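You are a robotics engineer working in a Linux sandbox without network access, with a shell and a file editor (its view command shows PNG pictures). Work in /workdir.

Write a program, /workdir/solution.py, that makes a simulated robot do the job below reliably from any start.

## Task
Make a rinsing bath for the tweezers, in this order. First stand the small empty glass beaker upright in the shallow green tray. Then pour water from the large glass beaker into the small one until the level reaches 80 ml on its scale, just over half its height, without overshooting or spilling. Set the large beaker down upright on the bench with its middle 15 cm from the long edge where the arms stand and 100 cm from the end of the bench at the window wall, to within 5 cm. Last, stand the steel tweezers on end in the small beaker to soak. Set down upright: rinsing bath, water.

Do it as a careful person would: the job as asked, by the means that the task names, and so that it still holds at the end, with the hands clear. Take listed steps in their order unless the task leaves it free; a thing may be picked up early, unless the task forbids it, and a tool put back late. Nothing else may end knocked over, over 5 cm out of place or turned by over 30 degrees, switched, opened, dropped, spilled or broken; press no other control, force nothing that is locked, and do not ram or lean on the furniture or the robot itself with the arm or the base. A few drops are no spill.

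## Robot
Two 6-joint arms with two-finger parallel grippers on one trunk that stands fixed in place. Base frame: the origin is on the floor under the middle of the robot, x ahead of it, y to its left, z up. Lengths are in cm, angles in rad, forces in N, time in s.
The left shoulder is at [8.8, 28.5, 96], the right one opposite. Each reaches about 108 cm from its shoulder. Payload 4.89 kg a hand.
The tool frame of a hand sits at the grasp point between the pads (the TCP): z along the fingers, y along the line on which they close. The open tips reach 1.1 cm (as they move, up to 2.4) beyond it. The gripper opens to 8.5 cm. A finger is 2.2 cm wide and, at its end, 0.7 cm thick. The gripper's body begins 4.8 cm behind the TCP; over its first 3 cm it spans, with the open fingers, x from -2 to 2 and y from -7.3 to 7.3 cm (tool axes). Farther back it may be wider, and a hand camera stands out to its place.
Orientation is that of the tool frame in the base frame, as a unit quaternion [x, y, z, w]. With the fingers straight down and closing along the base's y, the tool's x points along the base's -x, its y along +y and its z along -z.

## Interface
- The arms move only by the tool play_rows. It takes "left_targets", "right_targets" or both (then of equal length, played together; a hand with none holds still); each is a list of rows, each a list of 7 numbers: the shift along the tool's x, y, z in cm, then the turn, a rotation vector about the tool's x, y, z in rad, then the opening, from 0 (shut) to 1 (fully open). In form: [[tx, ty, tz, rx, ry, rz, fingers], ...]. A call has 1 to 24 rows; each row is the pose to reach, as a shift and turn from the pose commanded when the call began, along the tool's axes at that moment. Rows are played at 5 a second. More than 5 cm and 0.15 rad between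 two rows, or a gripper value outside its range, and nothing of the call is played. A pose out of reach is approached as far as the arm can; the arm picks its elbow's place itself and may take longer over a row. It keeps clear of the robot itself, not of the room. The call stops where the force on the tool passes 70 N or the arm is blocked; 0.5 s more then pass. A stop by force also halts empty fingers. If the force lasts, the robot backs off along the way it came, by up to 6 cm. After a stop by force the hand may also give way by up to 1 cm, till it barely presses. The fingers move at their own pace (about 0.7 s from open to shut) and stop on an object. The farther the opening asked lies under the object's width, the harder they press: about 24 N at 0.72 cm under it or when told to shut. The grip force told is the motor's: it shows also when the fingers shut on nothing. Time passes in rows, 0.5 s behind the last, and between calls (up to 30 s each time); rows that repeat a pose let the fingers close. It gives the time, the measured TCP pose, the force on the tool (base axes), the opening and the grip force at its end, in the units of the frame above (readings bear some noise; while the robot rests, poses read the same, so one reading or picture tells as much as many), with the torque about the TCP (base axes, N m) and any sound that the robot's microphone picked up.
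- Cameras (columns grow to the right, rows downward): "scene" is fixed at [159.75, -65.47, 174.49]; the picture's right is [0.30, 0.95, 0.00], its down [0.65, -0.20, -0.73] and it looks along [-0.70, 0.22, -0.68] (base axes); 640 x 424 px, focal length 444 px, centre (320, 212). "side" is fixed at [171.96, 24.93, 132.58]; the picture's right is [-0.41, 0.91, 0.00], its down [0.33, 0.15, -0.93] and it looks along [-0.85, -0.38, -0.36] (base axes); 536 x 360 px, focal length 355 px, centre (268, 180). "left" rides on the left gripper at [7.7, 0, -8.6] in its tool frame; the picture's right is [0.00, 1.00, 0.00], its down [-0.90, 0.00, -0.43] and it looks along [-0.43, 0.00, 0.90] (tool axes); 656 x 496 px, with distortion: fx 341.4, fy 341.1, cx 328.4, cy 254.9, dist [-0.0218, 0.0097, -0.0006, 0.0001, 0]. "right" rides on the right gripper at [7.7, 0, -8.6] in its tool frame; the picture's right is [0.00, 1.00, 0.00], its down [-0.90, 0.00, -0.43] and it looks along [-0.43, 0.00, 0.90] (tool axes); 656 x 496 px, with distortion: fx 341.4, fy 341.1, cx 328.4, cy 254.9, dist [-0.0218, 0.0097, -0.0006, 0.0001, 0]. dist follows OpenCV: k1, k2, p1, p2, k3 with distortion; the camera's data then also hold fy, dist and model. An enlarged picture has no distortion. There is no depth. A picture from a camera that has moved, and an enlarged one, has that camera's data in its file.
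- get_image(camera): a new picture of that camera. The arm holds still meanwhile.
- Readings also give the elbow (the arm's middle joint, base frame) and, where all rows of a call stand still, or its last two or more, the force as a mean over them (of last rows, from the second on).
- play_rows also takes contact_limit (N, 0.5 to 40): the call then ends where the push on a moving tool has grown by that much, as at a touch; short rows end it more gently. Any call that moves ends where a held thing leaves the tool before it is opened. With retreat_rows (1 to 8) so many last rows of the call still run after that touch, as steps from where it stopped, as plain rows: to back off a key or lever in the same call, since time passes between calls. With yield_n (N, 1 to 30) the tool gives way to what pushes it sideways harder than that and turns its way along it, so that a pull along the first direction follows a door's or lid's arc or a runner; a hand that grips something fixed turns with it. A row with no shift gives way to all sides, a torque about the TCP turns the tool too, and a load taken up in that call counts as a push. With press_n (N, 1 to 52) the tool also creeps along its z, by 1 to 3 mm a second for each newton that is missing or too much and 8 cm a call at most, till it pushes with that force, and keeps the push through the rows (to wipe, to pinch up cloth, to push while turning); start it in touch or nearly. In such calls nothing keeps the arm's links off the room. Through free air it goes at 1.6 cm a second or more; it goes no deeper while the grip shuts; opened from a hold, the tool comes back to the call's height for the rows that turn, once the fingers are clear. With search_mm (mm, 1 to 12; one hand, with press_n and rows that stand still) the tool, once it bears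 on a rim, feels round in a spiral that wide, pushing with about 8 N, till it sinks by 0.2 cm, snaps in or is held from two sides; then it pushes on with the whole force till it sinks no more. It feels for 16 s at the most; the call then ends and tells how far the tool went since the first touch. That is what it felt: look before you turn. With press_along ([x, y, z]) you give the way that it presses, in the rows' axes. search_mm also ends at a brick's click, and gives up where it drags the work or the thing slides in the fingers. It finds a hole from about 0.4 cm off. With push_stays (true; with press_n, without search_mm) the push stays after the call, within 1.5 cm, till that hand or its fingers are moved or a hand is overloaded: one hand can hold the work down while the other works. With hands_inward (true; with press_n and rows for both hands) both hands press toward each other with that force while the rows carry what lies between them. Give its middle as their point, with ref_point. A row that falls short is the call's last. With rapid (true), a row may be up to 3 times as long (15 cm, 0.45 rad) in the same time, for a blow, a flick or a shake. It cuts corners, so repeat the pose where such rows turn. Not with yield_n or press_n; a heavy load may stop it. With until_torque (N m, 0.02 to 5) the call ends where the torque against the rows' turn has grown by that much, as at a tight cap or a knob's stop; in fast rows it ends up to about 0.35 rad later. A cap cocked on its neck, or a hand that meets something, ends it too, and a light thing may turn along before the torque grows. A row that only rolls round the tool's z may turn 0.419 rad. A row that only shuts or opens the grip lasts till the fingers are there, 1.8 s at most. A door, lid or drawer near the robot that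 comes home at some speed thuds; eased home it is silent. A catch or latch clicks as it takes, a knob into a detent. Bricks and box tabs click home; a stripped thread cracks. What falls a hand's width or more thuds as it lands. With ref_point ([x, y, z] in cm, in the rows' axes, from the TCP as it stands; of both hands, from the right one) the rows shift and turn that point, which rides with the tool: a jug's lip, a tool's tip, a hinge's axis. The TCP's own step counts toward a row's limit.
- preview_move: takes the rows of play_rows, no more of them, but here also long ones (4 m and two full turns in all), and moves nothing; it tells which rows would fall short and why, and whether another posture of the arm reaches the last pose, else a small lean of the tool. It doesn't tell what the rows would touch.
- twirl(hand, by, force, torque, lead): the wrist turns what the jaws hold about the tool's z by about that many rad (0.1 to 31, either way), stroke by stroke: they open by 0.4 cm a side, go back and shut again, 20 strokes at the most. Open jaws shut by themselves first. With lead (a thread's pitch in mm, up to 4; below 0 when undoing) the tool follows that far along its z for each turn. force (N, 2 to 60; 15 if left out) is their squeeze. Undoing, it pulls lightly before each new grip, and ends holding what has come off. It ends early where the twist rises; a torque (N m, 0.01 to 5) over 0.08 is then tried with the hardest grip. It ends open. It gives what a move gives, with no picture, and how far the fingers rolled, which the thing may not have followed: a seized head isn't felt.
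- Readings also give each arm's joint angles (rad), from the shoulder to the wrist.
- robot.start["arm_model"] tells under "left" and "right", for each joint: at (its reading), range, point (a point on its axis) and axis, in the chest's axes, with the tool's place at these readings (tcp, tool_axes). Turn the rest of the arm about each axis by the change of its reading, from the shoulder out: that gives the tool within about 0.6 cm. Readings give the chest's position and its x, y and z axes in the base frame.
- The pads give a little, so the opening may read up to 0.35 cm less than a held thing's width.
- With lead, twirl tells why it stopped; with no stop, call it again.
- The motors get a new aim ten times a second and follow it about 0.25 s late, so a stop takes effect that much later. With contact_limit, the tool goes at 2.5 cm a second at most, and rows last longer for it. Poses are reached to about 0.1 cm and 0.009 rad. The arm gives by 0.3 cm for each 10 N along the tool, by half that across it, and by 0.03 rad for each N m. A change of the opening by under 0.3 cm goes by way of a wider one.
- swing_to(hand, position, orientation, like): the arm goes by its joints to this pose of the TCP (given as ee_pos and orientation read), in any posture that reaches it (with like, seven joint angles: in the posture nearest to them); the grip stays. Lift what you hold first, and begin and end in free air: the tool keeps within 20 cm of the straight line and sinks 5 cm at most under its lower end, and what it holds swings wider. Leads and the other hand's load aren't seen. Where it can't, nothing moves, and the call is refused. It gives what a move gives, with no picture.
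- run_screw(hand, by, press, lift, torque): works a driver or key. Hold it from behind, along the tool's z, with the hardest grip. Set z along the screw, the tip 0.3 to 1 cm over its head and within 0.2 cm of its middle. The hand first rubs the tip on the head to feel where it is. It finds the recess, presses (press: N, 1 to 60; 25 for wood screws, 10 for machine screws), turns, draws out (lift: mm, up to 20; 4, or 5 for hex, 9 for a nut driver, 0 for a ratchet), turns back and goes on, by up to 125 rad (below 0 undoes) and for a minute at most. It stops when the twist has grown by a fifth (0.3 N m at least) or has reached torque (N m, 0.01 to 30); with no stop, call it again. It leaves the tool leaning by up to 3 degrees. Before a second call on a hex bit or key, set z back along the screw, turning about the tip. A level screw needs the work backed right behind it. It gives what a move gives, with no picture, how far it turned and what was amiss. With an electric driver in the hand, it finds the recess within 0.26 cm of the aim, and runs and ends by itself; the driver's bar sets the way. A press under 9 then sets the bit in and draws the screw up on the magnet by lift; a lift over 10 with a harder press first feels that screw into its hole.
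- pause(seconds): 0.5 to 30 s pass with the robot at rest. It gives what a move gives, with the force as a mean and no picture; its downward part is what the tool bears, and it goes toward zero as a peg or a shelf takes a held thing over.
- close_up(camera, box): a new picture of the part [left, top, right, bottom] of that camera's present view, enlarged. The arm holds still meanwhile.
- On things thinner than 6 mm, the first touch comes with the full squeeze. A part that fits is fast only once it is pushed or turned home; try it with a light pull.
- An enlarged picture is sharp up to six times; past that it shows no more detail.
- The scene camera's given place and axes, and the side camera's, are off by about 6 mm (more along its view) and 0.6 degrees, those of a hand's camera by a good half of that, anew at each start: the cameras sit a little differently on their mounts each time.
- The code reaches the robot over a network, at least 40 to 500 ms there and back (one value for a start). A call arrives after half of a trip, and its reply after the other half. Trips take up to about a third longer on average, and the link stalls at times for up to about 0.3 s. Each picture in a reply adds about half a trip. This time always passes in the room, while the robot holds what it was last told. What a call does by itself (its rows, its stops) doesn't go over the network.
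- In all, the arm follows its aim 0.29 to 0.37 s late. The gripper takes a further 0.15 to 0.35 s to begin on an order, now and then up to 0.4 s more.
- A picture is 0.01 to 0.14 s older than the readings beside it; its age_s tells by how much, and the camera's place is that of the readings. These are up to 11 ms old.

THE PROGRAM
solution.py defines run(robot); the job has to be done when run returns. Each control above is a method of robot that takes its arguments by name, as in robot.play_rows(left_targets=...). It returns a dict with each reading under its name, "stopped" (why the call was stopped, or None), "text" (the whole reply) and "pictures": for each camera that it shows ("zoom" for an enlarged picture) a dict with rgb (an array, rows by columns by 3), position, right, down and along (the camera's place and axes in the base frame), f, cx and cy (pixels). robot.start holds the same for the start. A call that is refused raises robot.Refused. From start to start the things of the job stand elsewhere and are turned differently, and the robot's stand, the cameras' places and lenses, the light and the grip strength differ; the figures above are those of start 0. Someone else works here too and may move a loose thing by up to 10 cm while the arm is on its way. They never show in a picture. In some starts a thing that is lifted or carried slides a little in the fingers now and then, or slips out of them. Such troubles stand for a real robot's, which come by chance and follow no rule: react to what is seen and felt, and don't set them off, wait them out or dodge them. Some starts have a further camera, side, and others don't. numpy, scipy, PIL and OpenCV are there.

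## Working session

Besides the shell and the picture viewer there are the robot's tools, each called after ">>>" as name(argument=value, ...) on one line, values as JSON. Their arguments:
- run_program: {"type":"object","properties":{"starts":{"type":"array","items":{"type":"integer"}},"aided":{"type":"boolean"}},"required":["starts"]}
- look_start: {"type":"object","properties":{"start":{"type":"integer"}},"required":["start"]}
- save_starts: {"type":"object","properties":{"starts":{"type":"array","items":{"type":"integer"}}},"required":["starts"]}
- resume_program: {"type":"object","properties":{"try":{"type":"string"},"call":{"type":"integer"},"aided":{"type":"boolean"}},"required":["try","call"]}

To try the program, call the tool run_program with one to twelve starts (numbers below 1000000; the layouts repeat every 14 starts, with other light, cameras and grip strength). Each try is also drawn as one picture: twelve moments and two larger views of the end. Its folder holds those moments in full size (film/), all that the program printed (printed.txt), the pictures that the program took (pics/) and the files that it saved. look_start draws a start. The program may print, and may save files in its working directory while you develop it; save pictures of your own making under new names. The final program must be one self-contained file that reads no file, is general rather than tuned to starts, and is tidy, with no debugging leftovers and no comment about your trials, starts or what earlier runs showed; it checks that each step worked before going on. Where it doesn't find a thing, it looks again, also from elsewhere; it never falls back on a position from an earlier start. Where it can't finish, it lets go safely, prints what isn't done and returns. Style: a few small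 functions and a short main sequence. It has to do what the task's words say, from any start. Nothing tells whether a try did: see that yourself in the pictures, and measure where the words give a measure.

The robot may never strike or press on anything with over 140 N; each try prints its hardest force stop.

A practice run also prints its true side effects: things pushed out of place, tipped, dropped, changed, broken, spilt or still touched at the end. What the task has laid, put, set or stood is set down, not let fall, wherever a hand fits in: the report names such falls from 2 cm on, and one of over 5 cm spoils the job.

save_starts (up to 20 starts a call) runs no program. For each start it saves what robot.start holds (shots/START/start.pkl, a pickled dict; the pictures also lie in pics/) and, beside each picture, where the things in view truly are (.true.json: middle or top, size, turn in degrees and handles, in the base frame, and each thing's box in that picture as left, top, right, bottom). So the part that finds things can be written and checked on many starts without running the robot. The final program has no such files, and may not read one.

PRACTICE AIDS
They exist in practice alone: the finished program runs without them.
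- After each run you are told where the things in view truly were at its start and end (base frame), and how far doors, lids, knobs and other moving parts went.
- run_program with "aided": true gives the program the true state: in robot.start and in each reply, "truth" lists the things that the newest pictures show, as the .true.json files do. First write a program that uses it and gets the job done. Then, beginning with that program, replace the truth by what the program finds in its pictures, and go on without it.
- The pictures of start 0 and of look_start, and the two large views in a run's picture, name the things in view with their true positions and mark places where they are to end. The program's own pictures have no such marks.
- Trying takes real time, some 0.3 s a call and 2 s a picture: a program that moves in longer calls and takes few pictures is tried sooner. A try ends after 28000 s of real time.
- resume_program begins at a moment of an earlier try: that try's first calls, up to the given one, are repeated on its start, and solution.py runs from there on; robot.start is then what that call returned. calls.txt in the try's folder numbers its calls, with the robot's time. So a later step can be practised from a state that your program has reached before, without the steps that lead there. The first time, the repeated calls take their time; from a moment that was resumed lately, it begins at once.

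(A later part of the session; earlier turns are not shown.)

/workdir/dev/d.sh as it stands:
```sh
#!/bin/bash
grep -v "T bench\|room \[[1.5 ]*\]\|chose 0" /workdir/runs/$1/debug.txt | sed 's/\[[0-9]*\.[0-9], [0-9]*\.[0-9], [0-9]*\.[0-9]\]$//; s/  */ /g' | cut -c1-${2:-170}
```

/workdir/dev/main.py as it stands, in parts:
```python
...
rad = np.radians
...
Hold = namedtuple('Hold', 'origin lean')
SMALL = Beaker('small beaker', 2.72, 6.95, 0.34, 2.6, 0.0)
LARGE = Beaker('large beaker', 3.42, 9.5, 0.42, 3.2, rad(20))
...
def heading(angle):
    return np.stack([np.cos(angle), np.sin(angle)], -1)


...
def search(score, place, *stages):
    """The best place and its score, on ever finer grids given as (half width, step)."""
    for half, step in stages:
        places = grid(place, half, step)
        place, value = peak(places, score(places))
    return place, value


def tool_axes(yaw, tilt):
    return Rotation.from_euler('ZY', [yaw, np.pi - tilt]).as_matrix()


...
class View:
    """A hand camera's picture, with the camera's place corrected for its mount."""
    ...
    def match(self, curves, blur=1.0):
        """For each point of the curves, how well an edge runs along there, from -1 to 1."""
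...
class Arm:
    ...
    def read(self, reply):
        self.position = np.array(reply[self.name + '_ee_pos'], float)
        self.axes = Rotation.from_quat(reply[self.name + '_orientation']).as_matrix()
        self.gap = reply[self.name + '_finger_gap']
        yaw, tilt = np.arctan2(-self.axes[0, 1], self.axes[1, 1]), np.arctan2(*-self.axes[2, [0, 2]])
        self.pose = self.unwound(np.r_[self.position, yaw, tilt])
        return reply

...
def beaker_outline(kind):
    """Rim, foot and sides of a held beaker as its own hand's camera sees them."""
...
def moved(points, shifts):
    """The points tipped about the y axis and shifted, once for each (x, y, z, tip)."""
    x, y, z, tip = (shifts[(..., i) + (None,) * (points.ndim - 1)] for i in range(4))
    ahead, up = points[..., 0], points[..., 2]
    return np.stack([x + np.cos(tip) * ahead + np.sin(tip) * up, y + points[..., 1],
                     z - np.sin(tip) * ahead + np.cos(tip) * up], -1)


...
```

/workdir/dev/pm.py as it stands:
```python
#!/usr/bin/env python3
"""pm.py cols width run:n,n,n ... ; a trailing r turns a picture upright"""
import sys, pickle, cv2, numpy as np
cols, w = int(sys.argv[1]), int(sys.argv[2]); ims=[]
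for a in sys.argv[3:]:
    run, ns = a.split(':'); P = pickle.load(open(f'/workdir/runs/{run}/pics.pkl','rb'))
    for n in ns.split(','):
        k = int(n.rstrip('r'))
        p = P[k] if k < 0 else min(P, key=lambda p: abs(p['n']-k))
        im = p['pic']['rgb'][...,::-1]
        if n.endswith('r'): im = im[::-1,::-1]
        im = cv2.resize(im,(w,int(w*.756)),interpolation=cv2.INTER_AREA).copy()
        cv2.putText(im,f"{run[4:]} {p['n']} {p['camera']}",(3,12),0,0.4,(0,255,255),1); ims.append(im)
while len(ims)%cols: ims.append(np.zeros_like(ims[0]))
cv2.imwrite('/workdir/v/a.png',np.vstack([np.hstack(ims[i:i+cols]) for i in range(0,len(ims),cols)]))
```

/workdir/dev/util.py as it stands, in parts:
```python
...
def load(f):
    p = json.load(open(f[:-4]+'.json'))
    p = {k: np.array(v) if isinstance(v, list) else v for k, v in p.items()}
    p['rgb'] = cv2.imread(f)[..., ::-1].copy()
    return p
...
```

View /workdir/v/a.png

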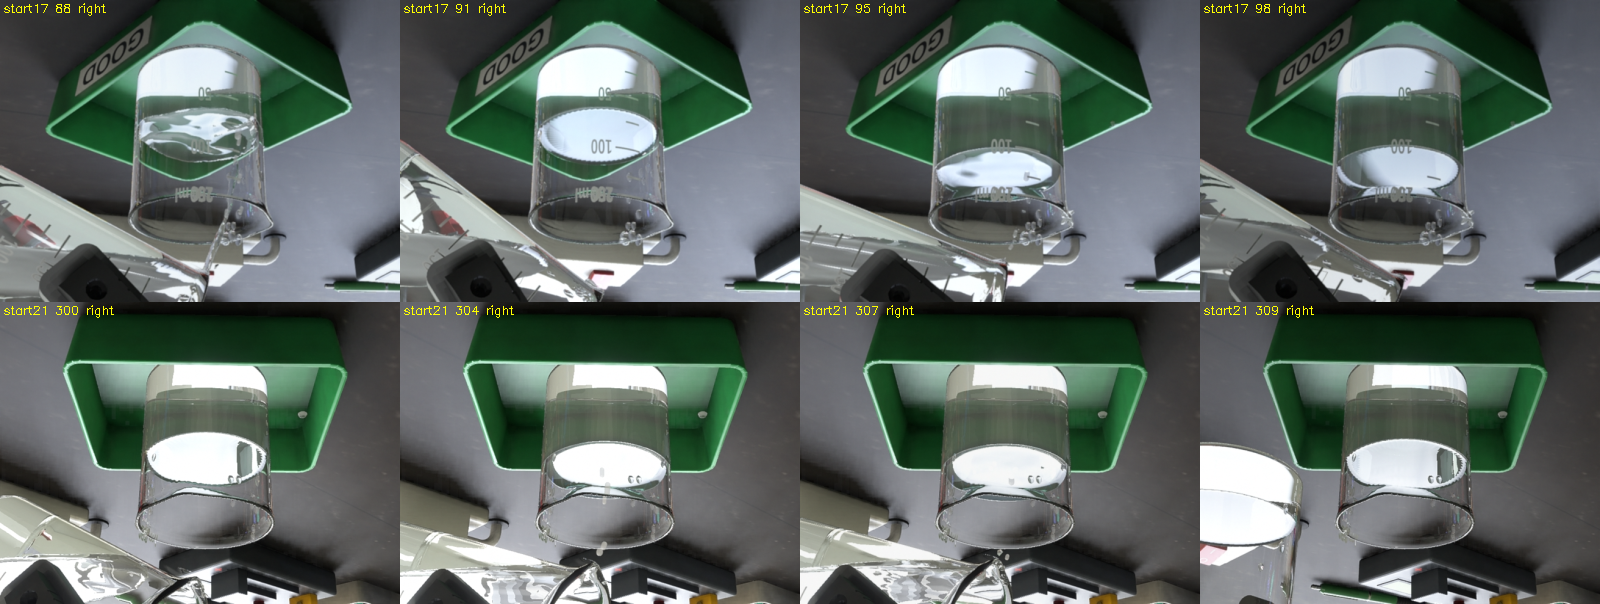

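```bash
cd /workdir && dev/d.sh 010_start10 220 | grep -v "T water\|hold left\| bath \[" | sed -n 6,75p | sed 's/row [0-9, ]*(/(/'
```

```text
 22 27.1 bench [38. 75.] [1. 0.]
 28 37.9 find large beaker [46.8 10.8] 0.63 next 0.36
 28 37.9 find small beaker [43.1 23.6] 0.53 next 0.23
 28 37.9 tray [43.94 -4.56 0.59] 0.96 0.36
 31 44.2 measure small beaker [43.2 23.65] [0.1 0.05] 0.86
 31 44.2 spout 228.0 0.59 0.31
 34 52.6 T small [45.3 18.3 78.5 44. ]
 35 52.6 measure small beaker [42.3 23.65] [-0.9 0. ] 0.16
 35 52.6 SETBACK the small beaker is not where it was seen
 47 74.9 find large beaker [46.8 10.8] 0.61 next 0.36
 47 74.9 find small beaker [45.3 18.3] 0.46 next 0.23
 47 74.9 tray [43.94 -4.56 0.59] 0.96 0.36
 50 81.0 measure small beaker [45.5 18.5] [0.2 0.2] 0.86
 50 81.0 spout 228.0 0.61 0.32
 50 81.0 room [-0.1 -0.1 1.5 -0.6 -0.6 1.5 1.5 -0.6 -0.6 1.5]
 51 81.0 chose 2
 54 88.9 measure small beaker [45.4 18.5] [-0.1 0. ] 0.79
 59 100.4 T small [45.2 18.4 92.7 44. ] ('l', 79.3)
 62 105.7 T small [43.9 -4.7 92.6 44. ] ('l', 93.5)
 63 105.7 tray [43.88 -4.56 0.61] 0.94 0.34
 65 109.7 T small [43.7 -4.7 92.7 44. ] ('l', 93.4)
 66 115.4 T small [43.7 -4.8 81.2 44. ] ('l', 93.5)
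 67 116.7 T small [43.8 -4.6 80. 44. ] ('l', 82.0)
 68 119.0 stopped stopped in (left hand): the force on the tool changed by as much as was asked; the c
 68 119.0 T small [43.7 -4.6 78.9 44. ] ('l', 80.8)
 69 119.0 set down True -0.02
 74 128.0 measure small beaker [43.78 -4.51] [-0.1 0.05] 0.9
 80 137.0 find large beaker [46.8 10.8] 0.61 next 0.2
 83 141.4 measure large beaker [46.85 10.7 ] [ 0.05 -0.1 ] 0.86
 83 141.4 spout 32.0 0.63 0.23
 87 149.6 measure large beaker [46.7 10.8] [-0.15 0.1 ] 0.83
 93 160.5 water 4.8 0.89
110 197.5 level 59.0 0.9
110 197.5 portion 67.05 67.0 59.0 167.06
117 210.7 level 82.0 0.9
117 210.7 portion 71.22 80.5 82.0 167.06
119 215.5 level 82.0 0.91
120 215.5 preview right hand would fall short: (row 15: the arm would meet the other arm; short by 1.3 cm and 0.017 rad; another postur
130 244.2 stopped stopped in (left hand): the force on the tool changed by as much as was asked; the c
131 244.2 set down True 0.17
134 250.1 measure large beaker [ 52.6 -25.15] [-0.4 -0.15] 0.78
141 261.5 tweezers [ 62.15 -35. ] 100.0 0.74
141 261.5 room [-0.6 0.2 1.1 1.5]
142 261.5 chose 3
144 265.2 tweezers [ 62.05 -35.15] 101.0 0.74
146 270.5 tweezers [ 62.05 -35.15] 101.0 0.75
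148 276.1 stopped stopped in (right hand): the force on the tool changed by as much as was asked; the
148 276.1 touch -0.21
150 279.2 T steel [ 61.9 -35.3 75.4 103. ]
150 279.2 pinch 0.37
151 282.5 T steel [ 62. -35.2 91.3 103. ] ('r', 77.7)
154 285.1 T steel [ 62. -35.1 95.2 103. ] ('r', 93.6)
155 290.4 T steel [44.9 -3.4 93.6 56. ] ('r', 97.5)
159 296.5 T steel [44.7 -3.3 90.4 56. ] ('r', 97.8)
160 296.5 hold right [0.15 0. 0.3 ] -2.58 0.37 gap 0.37
161 298.9 T steel [44.6 -3.6 90. 55. ] ('r', 94.7)
162 304.5 T steel [44.2 -3.9 81.6 51. ] ('r', 94.4)
163 306.1 stopped stopped in (right hand): the force on the tool changed by as much as was asked; the 
163 306.1 T steel [44.2 -4.1 81.2 50. ] ('r', 86.1)
163 306.1 dip True 0.37
165 308.4 T steel [44.4 -3.7 80.8 37. ]
169 316.6 text right hand out of reach, approached as far as the arm can: (row 2: the arm would meet the robot's body; short by 0.3 cm and 0.017 rad)
169 316.6 SETBACK the right hand fell short of its aim
171 319.6 text right hand out of reach, approached as far as the arm can: (row 1: the arm would meet the robot's body; short by 0.9 cm and 0.035 rad)
173 322.6 text right hand out of reach, approached as far as the arm can: (row 1: the arm would meet the robot's body; short by 0.9 cm and 0.035 rad)
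179 330.3 tray [43.94 -4.62 0.58] 0.95 0.24
182 333.6 measure small beaker [43.84 -4.57] [-0.1 0.05] 0.7
189 345.9 tweezers [ 53.6 -28.25] 40.0 0.22
189 345.9 SETBACK the tweezers are not in sight
200 365.2 tray [44. -4.56 0.61] 0.95 0.23
```

```bash
cd /workdir && for s in 20 21; do echo == $s; grep -B7 -A1 "SETBACK the small" runs/010_start$s/debug.txt | cut -c1-130; done; echo; grep -B8 "SETBACK a finger" runs/010_start9/debug.txt | cut -c1-130;  echo; grep -B6 -A12 "SETBACK the large beaker has" runs/010_start19/debug.txt | cut -c1-230; grep -H "portion" runs/0{09,10}_start*/debug.txt | sed 's/runs.//; s/.debug.txt//' | cut -c1-90
```

```text
== 20
 29   41.5 chose 0
 31   48.5 measure small beaker [35.8 21. ] [0.1 0.1] 0.87
 31   48.5 spout 82.0 0.62 0.41
 31   48.5 room [1.5 1.5 1.5 1.5 1.5 1.5 1.5 1.5 1.5 1.5]
 32   48.5 chose 0
 34   59.2    T small [  38.8   13.9   78.5 -100. ]
 35   59.2 measure small beaker [36.1  21.45] [0.3  0.45] 0.08
 35   59.2 SETBACK the small beaker is not where it was seen
 41   73.5 room [1.5 1.5 1.5 1.5 1.5]
== 21
 29   35.3 chose 0
 31   41.2 measure small beaker [35.15 21.6 ] [ 0.15 -0.1 ] 0.89
 31   41.2 spout 238.0 0.64 0.31
 31   41.2 room [1.5 1.5 1.5 1.5 1.5 1.5 1.5 1.5 1.5 1.5]
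 32   41.2 chose 0
 34   49.0    T small [35.6 13.  78.5 59. ]
 35   49.0 measure small beaker [34.95 22.6 ] [-0.2  1. ] 0.11
 35   49.0 SETBACK the small beaker is not where it was seen
 41   62.8 room [1.5 1.5 1.5 1.5 1.5]

122  213.9 tweezers [ 34.45 -25.65] 276.0 0.68
122  213.9 room [1.5 1.5 1.5 1.5]
123  213.9 chose 0
125  219.7 tweezers [ 34.4  -25.55] 277.0 0.76
127  224.8 tweezers [ 34.4  -25.65] 277.0 0.76
128  226.9    T steel [ 33.1 -32.8  75.4 -96. ]
129  229.1    stopped stopped in row 8 (right hand): the force on the tool changed by as much as was asked; the 
129  229.1 touch 0.36
129  229.1 SETBACK a finger came down on something

269  485.1    T water [ 55.5 -10.6  85.7 -28. ] ('l', 87.0)
270  485.1 bath [0.4 0.4] 0.72
270  485.1 level 45.0 0.82
270  485.1 portion 66.13 67.0 45.0 173.59
271  485.1 hold left [ 1.35  0.1  -1.  ] 12.32 0.74 gap 7.0
272  491.6    T water [ 58.7 -12.3  84.5 -29. ] ('l', 86.8)
272  491.6 SETBACK the large beaker has slid in the fingers
273  492.7    text left hand out of reach, approached as far as the arm can: row 1 (row 1: joint 3, 6 at its end (1 is at the shoulder); short by 0.6 cm and 0.017 rad)
277  501.0    text left hand out of reach, approached as far as the arm can: row 3 (row 3: joint 3, 6 at its end (1 is at the shoulder); short by 1.9 cm and 0.0 rad)
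277  501.0    T water [ 58.5 -12.1  86.3 -28. ] ('l', 86.1)
278  502.8 END
009_start0: 77  154.6 portion 64.43 64 49.0 168.51
009_start0: 83  167.9 portion 69.73 81.0 76.5 168.51
009_start0: 89  181.1 portion 70.67 81.0 83.5 168.51
009_start1: 95  195.9 portion 63.59 64 41.0 171.42
009_start1:101  208.7 portion 67.18 64 62.0 171.42
009_start1:107  221.4 portion 70.2 81.0 78.5 171.42
010_start10:110  197.5 portion 67.05 67.0 59.0 167.06
010_start10:117  210.7 portion 71.22 80.5 82.0 167.06
010_start16: 94  156.3 portion 68.03 67.0 72.5 163.43
010_start16:101  169.1 portion 69.34 80.5 78.0 163.43
010_start17: 91  157.8 portion 66.78 67.0 55.5 169.96
010_start17: 98  170.7 portion 71.27 80.5 92.5 169.96
010_start19:270  485.1 portion 66.13 67.0 45.0 173.59
010_start20:114  218.8 portion 66.91 67.0 68.0 169.24
010_start20:121  233.2 portion 68.69 80.5 79.5 169.24
010_start21:272  456.7 portion 65.89 67.0 57.0 172.14
010_start21:279  466.9 portion 55.25 80.5 56.5 172.14
010_start21:286  479.7 portion 59.64 80.5 56.0 172.14
010_start21:293  490.0 portion 64.26 80.5 56.0 172.14
010_start21:300  502.6 portion 68.86 80.5 76.5 172.14
010_start21:307  511.8 portion 69.71 80.5 91.0 172.14
010_start22:254  441.3 portion 66.32 67.0 66.0 170.69
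010_start22:261  454.5 portion 68.96 80.5 83.0 170.69
010_start26:132  200.1 portion 66.75 67.0 61.5 170.69
010_start26:139  212.2 portion 69.98 80.5 80.0 170.69
010_start9: 91  152.1 portion 67.0 67.0 67.0 167.06
010_start9: 98  164.7 portion 69.4 80.5 78.0 167.06
```

```bash
cd /workdir && dev/d.sh 010_start19 200 | awk '$1>=250' | sed 's/row [0-9, ]*(/(/'; python3 dev/pm.py 4 420 010_start19:254,260,264,271,265,267,270; ls runs/010_start19/film
```

```text
250 448.3 T water [54.4 11.6 91.7 5. ] ('l', 81.4)
251 448.3 hold left [ 0.5 0.05 -0.2 ] 2.58 0.7 gap 7.04
251 448.3 water 4.98 0.76
255 455.6 preview left hand would fall short: (row 4: joint 6 at its end (1 is at the shoulder); 
256 455.6 preview left hand would fall short: (row 4: joint 6 at its end (1 is at the shoulder); 
257 455.6 chose 2
258 460.0 T water [ 57.8 -11.9 92. -29. ] ('l', 93.4)
259 460.0 bath [0.4 0.4] 0.74
260 460.0 hold left [-0.25 0.1 0.15] -1.15 0.72 gap 7.04
261 463.7 T water [ 57.7 -11.6 91.9 -29. ] ('l', 93.6)
262 466.2 T water [ 57.8 -11.7 83.8 -29. ] ('l', 93.6)
263 471.0 T water [ 55.9 -10.8 85.5 -29. ] ('l', 85.5)
264 471.0 hold left [-0.2 0.1 0.1] -1.15 0.73 gap 7.0
265 471.0 bath [0.4 0.4] 0.73
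266 478.4 T water [ 55.5 -10.3 85.9 -28. ] ('l', 86.8)
267 478.4 bath [0.4 0.4] 0.67
268 480.4 T water [ 55.5 -10.4 86.1 -28. ] ('l', 86.8)
269 485.1 T water [ 55.5 -10.6 85.7 -28. ] ('l', 87.0)
270 485.1 bath [0.4 0.4] 0.72
270 485.1 level 45.0 0.82
270 485.1 portion 66.13 67.0 45.0 173.59
271 485.1 hold left [ 1.35 0.1 -1. ] 12.32 0.74 gap 7.0
272 491.6 T water [ 58.7 -12.3 84.5 -29. ] ('l', 86.8)
272 491.6 SETBACK the large beaker has slid in the fingers
273 492.7 text left hand out of reach, approached as far as the arm can: (row 1: joint 3, 6 at its end (1 is at the shoulder); short by 0.6 cm and 0.017 rad)
277 501.0 text left hand out of reach, approached as far as the arm can: (row 3: joint 3, 6 at its end (1 is at the shoulder); short by 1.9 cm and 0.0 rad)
277 501.0 T water [ 58.5 -12.1 86.3 -28. ] ('l', 86.1)
278 502.8 END
00_0s.png
01_28s.png
02_50s.png
03_82s.png
04_112s.png
05_142s.png
06_174s.png
07_221s.png
08_277s.png
09_345s.png
10_408s.png
11_503s.png
```

View /workdir/v/a.png

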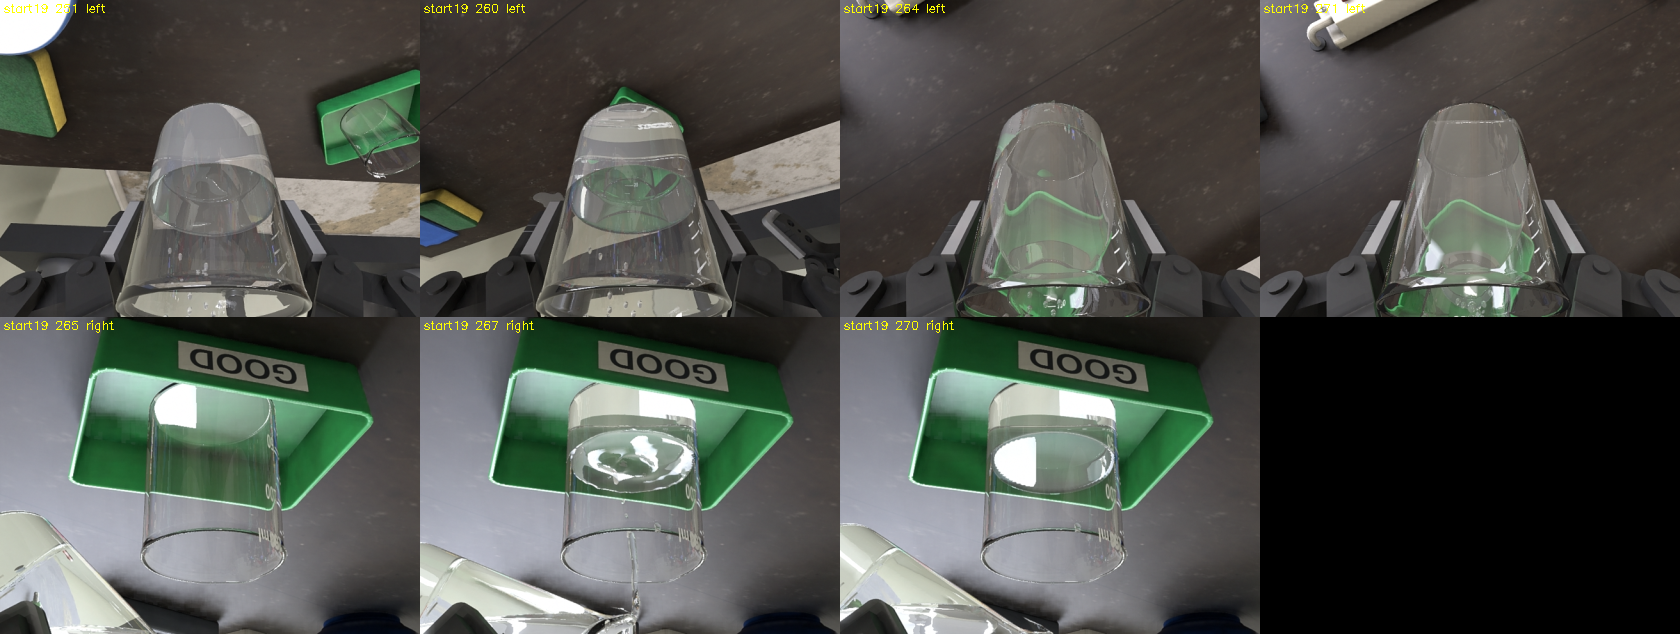

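```bash
cd /workdir
cat dev/m.py; cat > dev/t13.py <<'E'
exec(open('/workdir/dev/m.py').read())
import glob,pickle,sys
from multiprocessing import Pool
def one(f):
    out=[]
    for e in pickle.load(open(f,'rb')):
        a=e['arms']['left']
        if e['camera']!='left' or e['zoom'] or not a['hold']: continue
        kind = LARGE if a['gap']>6.2 else SMALL
        hold=Hold(tool_axes(0, kind.lean).T @ (0, 0, kind.depth), kind.lean)
        view=View(e['pic'],a['mount'],None)
        upright = tool_axes(0, hold.lean); origin = upright @ hold.origin; outline=beaker_outline(kind)
        def score(shifts):
            curves = a['position'] + moved(origin + outline, shifts) @ (upright @ a['axes'].T)
            return view.match(curves, 2.0).mean((-1, -2))
        def pen(s): return score(s)- 0.25 * abs(s[..., 3]) - 0.02 * abs(s[..., 2])
        s,v=search(pen,[0,0,-1.5,0],([1.2, 0.15, 3, 0.3], [0.15, 0.15, 0.15, 0.02]),([0.15, 0.15, 0.15, 0.02], [0.05, 0.05, 0.05, 0.005]))
        s0,v0=search(score,[0,0,0,0],([0.35,0.2,0.35,0],[0.05,0.05,0.05,1]))
        s1,v1=search(pen,[0,0,-1.5,0],([1.2, 0.15, 3, 0.], [0.1, 0.15, 0.1, 1]),([0.1, 0.1, 0.1, 0.0], [0.05, 0.05, 0.05, 1]))
        out.append((f.split('/')[-2],e['n'],kind.name[0],*np.round(s[:3],2),round(np.degrees(s[3]),1),round(v,2),'|',*np.round(s0[:3],2),round(v0,2),'|',*np.round(s1[:3],2),round(v1,2),round(v-v0,2)))
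    return out
with Pool(4) as p: R=sum(p.map(one,sorted(glob.glob('/workdir/runs/009*/pics.pkl')+glob.glob('/workdir/runs/010*/pics.pkl'))),[])
pickle.dump(R,open('/tmp/R.pkl','wb'))
print(len(R))
for r in sorted(R,key=lambda r:-r[-1])[:25]: print(*r)
print('v0 quantiles',np.quantile([r[12] for r in R],[0,.02,.05,.1,.5,1]))
E
nproc; time python3 dev/t13.py
```

```text
import sys, pickle, glob, re
exec(open('/workdir/dev/main.py').read())
def note(*a):
    with np.printoptions(precision=2, suppress=True, linewidth=200):
        if VERBOSE: print(*[round(float(x), 2) if isinstance(x, (float, np.floating)) else x for x in a], end=' | ')
VERBOSE = True
2
162
009_start10 31 s 0.15 0.0 -3.45 0.0 0.7 | 0.35 -0.0 0.15 0.38 | 0.15 0.0 -3.45 0.7 0.32
009_start10 34 s 0.3 -0.05 -3.65 0.0 0.68 | 0.35 -0.0 0.35 0.41 | 0.3 -0.05 -3.65 0.68 0.27
009_start10 35 s 0.3 -0.05 -3.6 0.0 0.69 | 0.35 -0.0 0.35 0.41 | 0.3 -0.05 -3.6 0.69 0.27
010_start16 95 l -0.05 0.05 -1.0 -2.3 0.69 | -0.1 0.1 -0.35 0.45 | 0.1 0.1 -1.05 0.63 0.25
010_start16 88 l -0.05 0.05 -1.05 -1.7 0.73 | -0.25 0.1 -0.25 0.53 | 0.0 0.05 -1.05 0.71 0.21
010_start16 84 l -0.2 0.1 -0.8 -1.4 0.76 | -0.2 0.1 -0.35 0.6 | -0.2 0.15 -0.8 0.73 0.16
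010_start16 111 l -0.2 0.0 -2.05 -6.0 0.68 | 0.35 -0.05 -0.05 0.59 | 0.25 0.0 -2.05 0.59 0.09
010_start16 115 l -0.2 0.0 -1.95 -6.3 0.72 | 0.35 -0.1 -0.0 0.62 | 0.45 -0.15 0.0 0.63 0.09
009_start1 54 s 0.2 0.0 -0.6 -2.0 0.77 | 0.1 0.05 -0.35 0.7 | 0.25 0.0 -0.65 0.74 0.07
009_start1 55 s 0.2 0.0 -0.6 -2.0 0.77 | 0.1 0.05 -0.35 0.7 | 0.25 0.0 -0.65 0.74 0.07
009_start9 32 s 0.05 0.0 -0.6 -1.1 0.79 | -0.15 -0.05 -0.35 0.72 | 0.05 0.0 -0.6 0.77 0.07
010_start17 92 l 0.5 0.0 -0.15 -1.7 0.75 | 0.35 0.05 -0.1 0.67 | 0.65 0.05 -0.35 0.72 0.07
010_start17 107 l 0.7 0.1 -0.45 0.6 0.79 | 0.35 0.1 -0.2 0.72 | 0.75 0.1 -0.45 0.79 0.07
009_start1 51 s 0.15 0.0 -0.55 -1.7 0.72 | 0.05 -0.0 -0.35 0.67 | 0.5 0.2 -1.05 0.72 0.05
009_start1 90 l -0.1 -0.05 -0.2 -1.7 0.84 | -0.1 -0.05 -0.2 0.79 | -0.1 -0.05 -0.2 0.79 0.04
009_start1 102 l 0.1 0.0 -0.25 -1.4 0.73 | 0.1 -0.0 -0.3 0.69 | 0.1 0.0 -0.3 0.68 0.04
009_start1 108 l 0.1 0.05 -0.3 -1.4 0.72 | 0.15 0.05 -0.35 0.68 | 0.15 0.05 -0.35 0.67 0.04
009_start1 116 l -0.05 0.05 -0.2 -1.4 0.81 | -0.0 0.05 -0.25 0.77 | 0.0 0.05 -0.25 0.76 0.04
009_start9 35 s -0.0 -0.05 -0.5 -1.4 0.78 | -0.15 -0.05 -0.35 0.74 | -0.05 -0.05 -0.5 0.76 0.04
009_start9 36 s -0.0 -0.1 -0.5 -1.4 0.77 | -0.2 -0.05 -0.35 0.73 | -0.05 -0.05 -0.55 0.75 0.04
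010_start17 81 l 0.45 0.0 -0.35 1.7 0.82 | 0.15 -0.0 -0.05 0.78 | 0.4 0.0 -0.25 0.78 0.04
009_start0 36 s -0.0 -0.05 -0.45 -1.7 0.78 | -0.0 -0.05 -0.35 0.75 | 0.05 -0.05 -0.45 0.75 0.03
009_start1 96 l -0.0 -0.1 -0.25 -1.4 0.75 | 0.05 -0.05 -0.3 0.72 | 0.05 -0.05 -0.3 0.71 0.03
009_start9 126 l 0.15 0.0 -0.05 1.1 0.79 | 0.1 -0.0 -0.05 0.76 | 0.1 0.0 -0.05 0.76 0.03
010_start16 44 s 0.1 -0.05 -0.0 -1.7 0.67 | 0.15 -0.05 -0.0 0.64 | 0.15 -0.05 0.0 0.64 0.03
v0 quantiles [0.38   0.4676 0.64   0.67   0.76   0.86  ]
real	1m27.201s
user	2m25.701s
sys	0m22.215s
```

```bash
cd /workdir && dev/d.sh 010_start16 150 | awk '$1>=66 && $1<=120' | grep -v "bath\|stopped"; cat > dev/t13.py <<'E'
exec(open('/workdir/dev/m.py').read())
import glob,pickle,sys
from multiprocessing import Pool
def one(f):
    out=[]; P=[e for e in pickle.load(open(f,'rb')) if e['camera']=='left' and not e['zoom']]
    ref=None
    for i,e in enumerate(P):
        a=e['arms']['left']
        pre = not a['hold'] and i+1<len(P) and P[i+1]['arms']['left']['hold'] and a['position'][2]<83
        if not pre and (not a['hold'] or ref is None): continue
        kind = LARGE if (P[i+1]['arms']['left'] if pre else a)['gap']>6.2 else SMALL
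        hold=Hold(tool_axes(0, kind.lean).T @ (0, 0, kind.depth), kind.lean)
        view=View(e['pic'],a['mount'],None)
        upright = tool_axes(0, hold.lean); origin = upright @ hold.origin
        pts = origin+beaker_outline(kind) if pre else ref
        def score(shifts):
            curves = a['position'] + moved(pts, shifts) @ (upright @ a['axes'].T)
            return view.match(curves, 2.0).mean((-1, -2))
        def pen(s): return score(s)- 0.4 * abs(s[..., 3]) - 0.02 * abs(s[..., 2])
        if pre:
            s,v=search(pen,[0,0,0,0],([0.9, 0.3, 0.6, 0.04], [0.15, 0.15, 0.15, 0.02]),([0.15, 0.15, 0.15, 0.02], [0.05, 0.05, 0.05, 0.005]))
            ref=moved(pts,s); out.append((f.split('/')[-2],e['n'],'PRE',*np.round(s[:3],2),round(np.degrees(s[3]),1),round(v,2),0)); continue
        s,v=search(pen,[0,0,-1.5,0],([1.2, 0.15, 3, 0.3], [0.15, 0.15, 0.15, 0.02]),([0.15, 0.15, 0.15, 0.02], [0.05, 0.05, 0.05, 0.005]))
        s0,v0=search(score,[0,0,0,0],([0.2,0.2,0.2,0.02],[0.1,0.1,0.1,0.01]))
        out.append((f.split('/')[-2],e['n'],kind.name[0],*np.round(s[:3],2),round(np.degrees(s[3]),1),round(v,2),'|',*np.round(s0[:3],2),round(v0,2),round(v-v0,2)))
    return out
with Pool(2) as p: R=sum(p.map(one,sorted(glob.glob('/workdir/runs/010*/pics.pkl'))),[])
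print(len(R))
for r in sorted(R,key=lambda r:-r[-1])[:16]: print(*r)
for r in R:
    if r[0][-2:] in ('19','17') and r[1]>60 and (r[1]>240 or r[0][-2:]=='17'): print(*r)
print(np.quantile([r[3:8] for r in R if r[2]=='PRE'],[0,.1,.5,.9,1],axis=0))
E
time python3 dev/t13.py
```

```text
 68 107.0 measure large beaker [46.95 7.65] [-0.2 0.15] 0.76
 71 112.6 hold left [-0.15 0. 0. ] -1.15 0.8 gap 8.48
 73 118.3 T water [ 47.2 7.5 91.8 166. ] ('l', 81.4)
 74 118.3 hold left [-0. 0. -0.05] -0.86 0.76 gap 7.06
 74 118.3 water 4.7 0.7
 75 118.3 preview right hand would fall short: row 21, 22, 23, 24 (row 21: the arm would meet the robot's body; short by 0.5 cm and 0.0 rad; no clear 
 76 118.3 preview right hand would fall short: row 11, 12, 13, 14, 15, 16, 17, 18, 19, 20, 21, 22, 23, 24 (row 11: the arm would meet the robot's body
 77 118.3 preview right hand would fall short: row 12, 13, 14, 15, 16, 17, 18, 19, 20, 21, 22, 23, 24 (row 12: the arm would meet the robot's body; sh
 78 118.3 chose 3
 82 131.6 T water [ 38.8 -20.2 91.1 -106. ] ('l', 93.4)
 84 131.6 hold left [-0.2 0.1 -0.8] -1.43 0.76 gap 7.01
 86 137.6 T water [ 38.8 -20.1 83.8 -106. ] ('l', 93.5)
 87 142.3 T water [ 39.5 -18.1 85.1 -112. ] ('l', 86.2)
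 88 142.3 hold left [ 0.15 -0.05 -0.25] -0.29 0.76 gap 7.01
 90 149.8 T water [ 39.4 -17.9 85.5 -118. ] ('l', 86.7)
 93 156.3 T water [ 39.4 -18.1 85.3 -115. ] ('l', 86.5)
 94 156.3 level 72.5 0.66
 94 156.3 portion 68.03 67.0 72.5 163.43
 95 156.3 hold left [ 0.15 -0.05 -0.2 ] -0.86 0.72 gap 7.01
 97 162.6 T water [ 39.5 -17.8 85.5 -124. ] ('l', 86.5)
 99 164.5 T water [ 39.4 -17.9 85.6 -126. ] ('l', 86.5)
100 169.1 T water [ 39.4 -18.1 85.1 -119. ] ('l', 86.5)
101 169.1 level 78.0 0.55
101 169.1 portion 69.34 80.5 78.0 163.43
102 173.8 T water [ 38.9 -20. 83.6 -112. ] ('l', 86.5)
103 173.8 level 77.5 0.56
104 173.8 preview right hand would fall short: row 14, 15, 16, 17, 18, 19, 20, 21, 22, 23, 24 (row 14: the arm would meet the other arm; short by 2.4 
105 176.6 T water [ 39. -20. 91. -115.] ('l', 86.1)
106 182.2 T water [ 47.3 7.3 90.8 152. ] ('l', 93.6)
110 192.1 T water [ 48.1 -25.2 89.9 151. ] ('l', 93.4)
111 192.1 hold left [-0.1 -0.1 -1.25] -4.3 0.7 gap 6.8
113 199.6 T water [ 48.1 -25.1 81. 151. ] ('l', 93.5)
114 202.0 T water [ 48.1 -25.1 79.8 151. ] ('l', 84.5)
115 202.0 hold left [-0. 0. 0.1] -0.57 0.78 gap 6.8
115 202.0 set down True 0.02
118 207.4 measure large beaker [ 47.7 -24.85] [-0.3 0.15] 0.72
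183
010_start16 95 l 0.15 0.05 -1.0 -1.1 0.69 | 0.0 0.1 -0.2 0.43 0.27
010_start16 84 l -0.05 0.1 -0.8 -0.6 0.76 | -0.1 0.1 -0.2 0.54 0.22
010_start16 88 l 0.1 0.05 -1.05 -0.9 0.74 | -0.1 0.1 -0.2 0.52 0.21
010_start10 131 l -0.0 -0.2 -0.4 0.0 0.84 | -0.2 -0.1 -0.2 0.68 0.16
010_start10 127 l 0.05 -0.15 -0.35 0.0 0.77 | -0.1 -0.1 -0.2 0.63 0.14
010_start16 111 l -0.05 0.0 -2.05 -4.9 0.67 | 0.2 0.0 -0.1 0.56 0.11
010_start16 115 l -0.1 0.0 -1.9 -5.4 0.71 | 0.2 0.0 -0.1 0.61 0.1
010_start21 294 l -0.25 0.15 -0.15 -3.4 0.7 | -0.1 0.1 -0.1 0.61 0.09
010_start21 273 l -0.2 0.2 -0.1 -3.2 0.71 | -0.1 0.2 -0.2 0.64 0.07
010_start21 287 l -0.25 0.25 -0.15 -2.9 0.69 | -0.1 0.2 -0.2 0.62 0.07
010_start21 301 l -0.3 0.15 -0.1 -3.2 0.72 | -0.1 0.2 -0.2 0.65 0.07
010_start21 280 l -0.35 0.25 -0.05 -2.9 0.68 | -0.2 0.2 -0.2 0.62 0.06
010_start19 74 l 0.3 0.25 -0.3 2.6 0.68 | 0.1 0.2 -0.1 0.66 0.03
010_start21 93 l -0.15 0.1 -0.1 -2.9 0.76 | 0.0 0.1 -0.2 0.73 0.03
010_start21 262 l -0.4 0.2 -0.0 -2.0 0.77 | -0.2 0.2 -0.1 0.74 0.03
010_start20 115 l 0.25 0.25 -0.2 0.0 0.79 | 0.2 0.2 -0.2 0.77 0.02
010_start17 71 PRE 0.6 0.05 -0.3 1.1 0.81 0
010_start17 74 l -0.15 0.1 0.1 0.0 0.8 | -0.2 0.1 0.1 0.81 -0.01
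010_start17 81 l -0.15 -0.05 -0.05 0.6 0.83 | -0.2 0.0 0.0 0.83 0.0
010_start17 85 l -0.25 0.05 0.15 -0.3 0.81 | -0.2 0.0 0.1 0.81 -0.0
010_start17 92 l -0.1 -0.05 0.1 -2.6 0.73 | 0.0 0.0 0.0 0.72 0.01
010_start17 107 l 0.1 0.05 -0.15 -0.3 0.8 | 0.2 0.1 -0.2 0.79 0.0
010_start17 111 l -0.1 0.05 0.05 -2.0 0.79 | -0.2 0.0 0.1 0.78 0.01
010_start19 248 PRE 0.3 -0.15 -0.1 1.7 0.78 0
010_start19 251 l 0.2 0.2 -0.1 0.6 0.71 | 0.2 0.2 -0.1 0.72 -0.01
010_start19 260 l -0.1 0.3 0.1 -0.9 0.73 | -0.1 0.2 0.1 0.72 0.01
010_start19 264 l 0.15 0.3 -0.05 0.0 0.73 | 0.1 0.2 -0.1 0.72 0.01
010_start19 271 l 1.25 0.2 -1.25 8.9 0.63 | -0.1 0.2 0.1 0.65 -0.01
[[-0.15  -0.2   -0.3   -2.     0.72 ]
 [-0.005 -0.15  -0.205 -0.9    0.74 ]
 [ 0.15  -0.025 -0.05   0.     0.81 ]
 [ 0.5    0.1    0.05   2.03   0.87 ]
 [ 0.6    0.2    0.15   3.2    0.88 ]]
real	1m6.855s
user	1m48.102s
sys	0m14.685s
```

```bash
cd /workdir && cat > dev/t14.py <<'E'
exec(open('/workdir/dev/m.py').read())
import glob,pickle,sys
for f in sorted(glob.glob('/workdir/runs/010*/pics.pkl')):
    P=[e for e in pickle.load(open(f,'rb')) if e['camera']=='left' and not e['zoom']]
    done=set()
    for i,e in enumerate(P):
        a=e['arms']['left']
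        pre = not a['hold'] and i+1<len(P) and P[i+1]['arms']['left']['hold'] and a['position'][2]<83
        if not pre: continue
        kind = LARGE if P[i+1]['arms']['left']['gap']>6.2 else SMALL
        if kind.name in done: continue
        done.add(kind.name)
        hold=Hold(tool_axes(0, kind.lean).T @ (0, 0, kind.depth), kind.lean)
        view=View(e['pic'],a['mount'],None)
        upright = tool_axes(0, hold.lean); origin = upright @ hold.origin
        pts = origin+beaker_outline(kind)
        def score(shifts):
            curves = a['position'] + moved(pts, shifts) @ (upright @ a['axes'].T)
            return view.match(curves, 2.0).mean((-1, -2))
        s,v=search(score,[0,0,0,0],([0.9, 0.3, 0.6, 0.0], [0.05, 0.05, 0.05, 1]))
        t=[t for t in e['truth'] if t['name']==('water beaker' if kind is LARGE else 'small rinsing beaker')][0]
        c=np.array(t['centre'][:2])-(0.15 if kind is LARGE else 0.15)*heading(rad(t['yaw']+180))
        d=c-a['position'][:2]; yaw=a['pose'][3]
        print(f.split('/')[-2],kind.name[0],'fit',np.round(s[:3],2),round(v,2),'true',np.round([d@heading(yaw),d@heading(yaw+np.pi/2),75+kind.height-kind.depth-a['position'][2]],2),'tilt',round(np.degrees(a['pose'][4]),1), np.round(a['mount'][:3],2))
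E
python3 dev/t14.py | sort -k2,2
```

```text
010_start10 l fit [0.1 0.2 0. ] 0.76 true [-0.    0.05  0.07] tilt 20.0 [0.01 0.09 0.74]
010_start16 l fit [-0.1  -0.   -0.05] 0.79 true [-0.06  0.05 -0.04] tilt 19.8 [ 0.49 -0.07 -0.21]
010_start17 l fit [ 0.2  -0.   -0.05] 0.8 true [ 0.11 -0.01 -0.03] tilt 19.8 [-0.27  0.12  0.39]
010_start18 l fit [ 0.5   0.05 -0.15] 0.88 true [ 0.24 -0.01  0.05] tilt 19.9 [0.21 0.34 0.06]
010_start19 l fit [ 0.25 -0.2   0.1 ] 0.72 true [-0.05 -0.25  0.04] tilt 19.9 [-0.04 -0.09  0.54]
010_start20 l fit [ 0.   -0.15  0.05] 0.87 true [ 0.02 -0.1   0.03] tilt 19.9 [ 0.15 -0.32 -1.  ]
010_start21 l fit [ 0.25 -0.15  0.05] 0.73 true [ 0.14 -0.15  0.11] tilt 20.0 [-0.41 -0.15  0.26]
010_start22 l fit [ 0.15 -0.15 -0.25] 0.85 true [ 0.   -0.05 -0.12] tilt 19.9 [ 0.11  0.02 -0.49]
010_start25 l fit [-0.1 -0.   0. ] 0.84 true [-0.16  0.06  0.02] tilt 20.2 [-0.02  0.28 -0.31]
010_start26 l fit [ 0.2 -0.1 -0.3] 0.84 true [-0.02  0.01 -0.12] tilt 19.9 [ 0.2   0.25 -0.65]
010_start27 l fit [ 0.   -0.   -0.05] 0.78 true [-0.05 -0.04  0.03] tilt 20.0 [-0.04 -0.2   0.3 ]
010_start9 l fit [0.   0.15 0.  ] 0.82 true [-0.14  0.09 -0.05] tilt 20.0 [0.15 0.13 0.39]
010_start10 s fit [ 0.1  -0.05 -0.05] 0.82 true [ 0.08 -0.02  0.03] tilt 0.2 [0.01 0.09 0.74]
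010_start16 s fit [ 0.15 -0.05  0.  ] 0.8 true [0.02 0.14 0.03] tilt -0.0 [ 0.49 -0.07 -0.21]
010_start17 s fit [ 0.1 -0.   0. ] 0.86 true [-0.04 -0.   -0.03] tilt 0.1 [-0.27  0.12  0.39]
010_start18 s fit [ 0.1  -0.   -0.05] 0.86 true [-0.09  0.08 -0.03] tilt -0.1 [0.21 0.34 0.06]
010_start19 s fit [0.15 0.15 0.05] 0.73 true [ 0.06 -0.01 -0.04] tilt 0.0 [-0.04 -0.09  0.54]
010_start20 s fit [0.05 0.05 0.1 ] 0.86 true [0.04 0.03 0.02] tilt 0.0 [ 0.15 -0.32 -1.  ]
010_start21 s fit [0.  0.1 0. ] 0.75 true [-0.06 -0.    0.02] tilt -0.2 [-0.41 -0.15  0.26]
010_start22 s fit [ 0.1   0.05 -0.05] 0.8 true [-0.02  0.09  0.03] tilt -0.4 [ 0.11  0.02 -0.49]
010_start25 s fit [0.15 0.1  0.05] 0.76 true [0.13 0.2  0.09] tilt -0.1 [-0.02  0.28 -0.31]
010_start26 s fit [ 0.05 -0.   -0.1 ] 0.83 true [-0.01  0.08 -0.04] tilt -0.0 [ 0.2   0.25 -0.65]
010_start27 s fit [ 0.15 -0.05 -0.15] 0.71 true [-0.04 -0.09  0.04] tilt -0.1 [-0.04 -0.2   0.3 ]
010_start9 s fit [-0.1 -0.2  0.1] 0.74 true [-0.08 -0.31 -0.02] tilt -0.1 [0.15 0.13 0.39]
```

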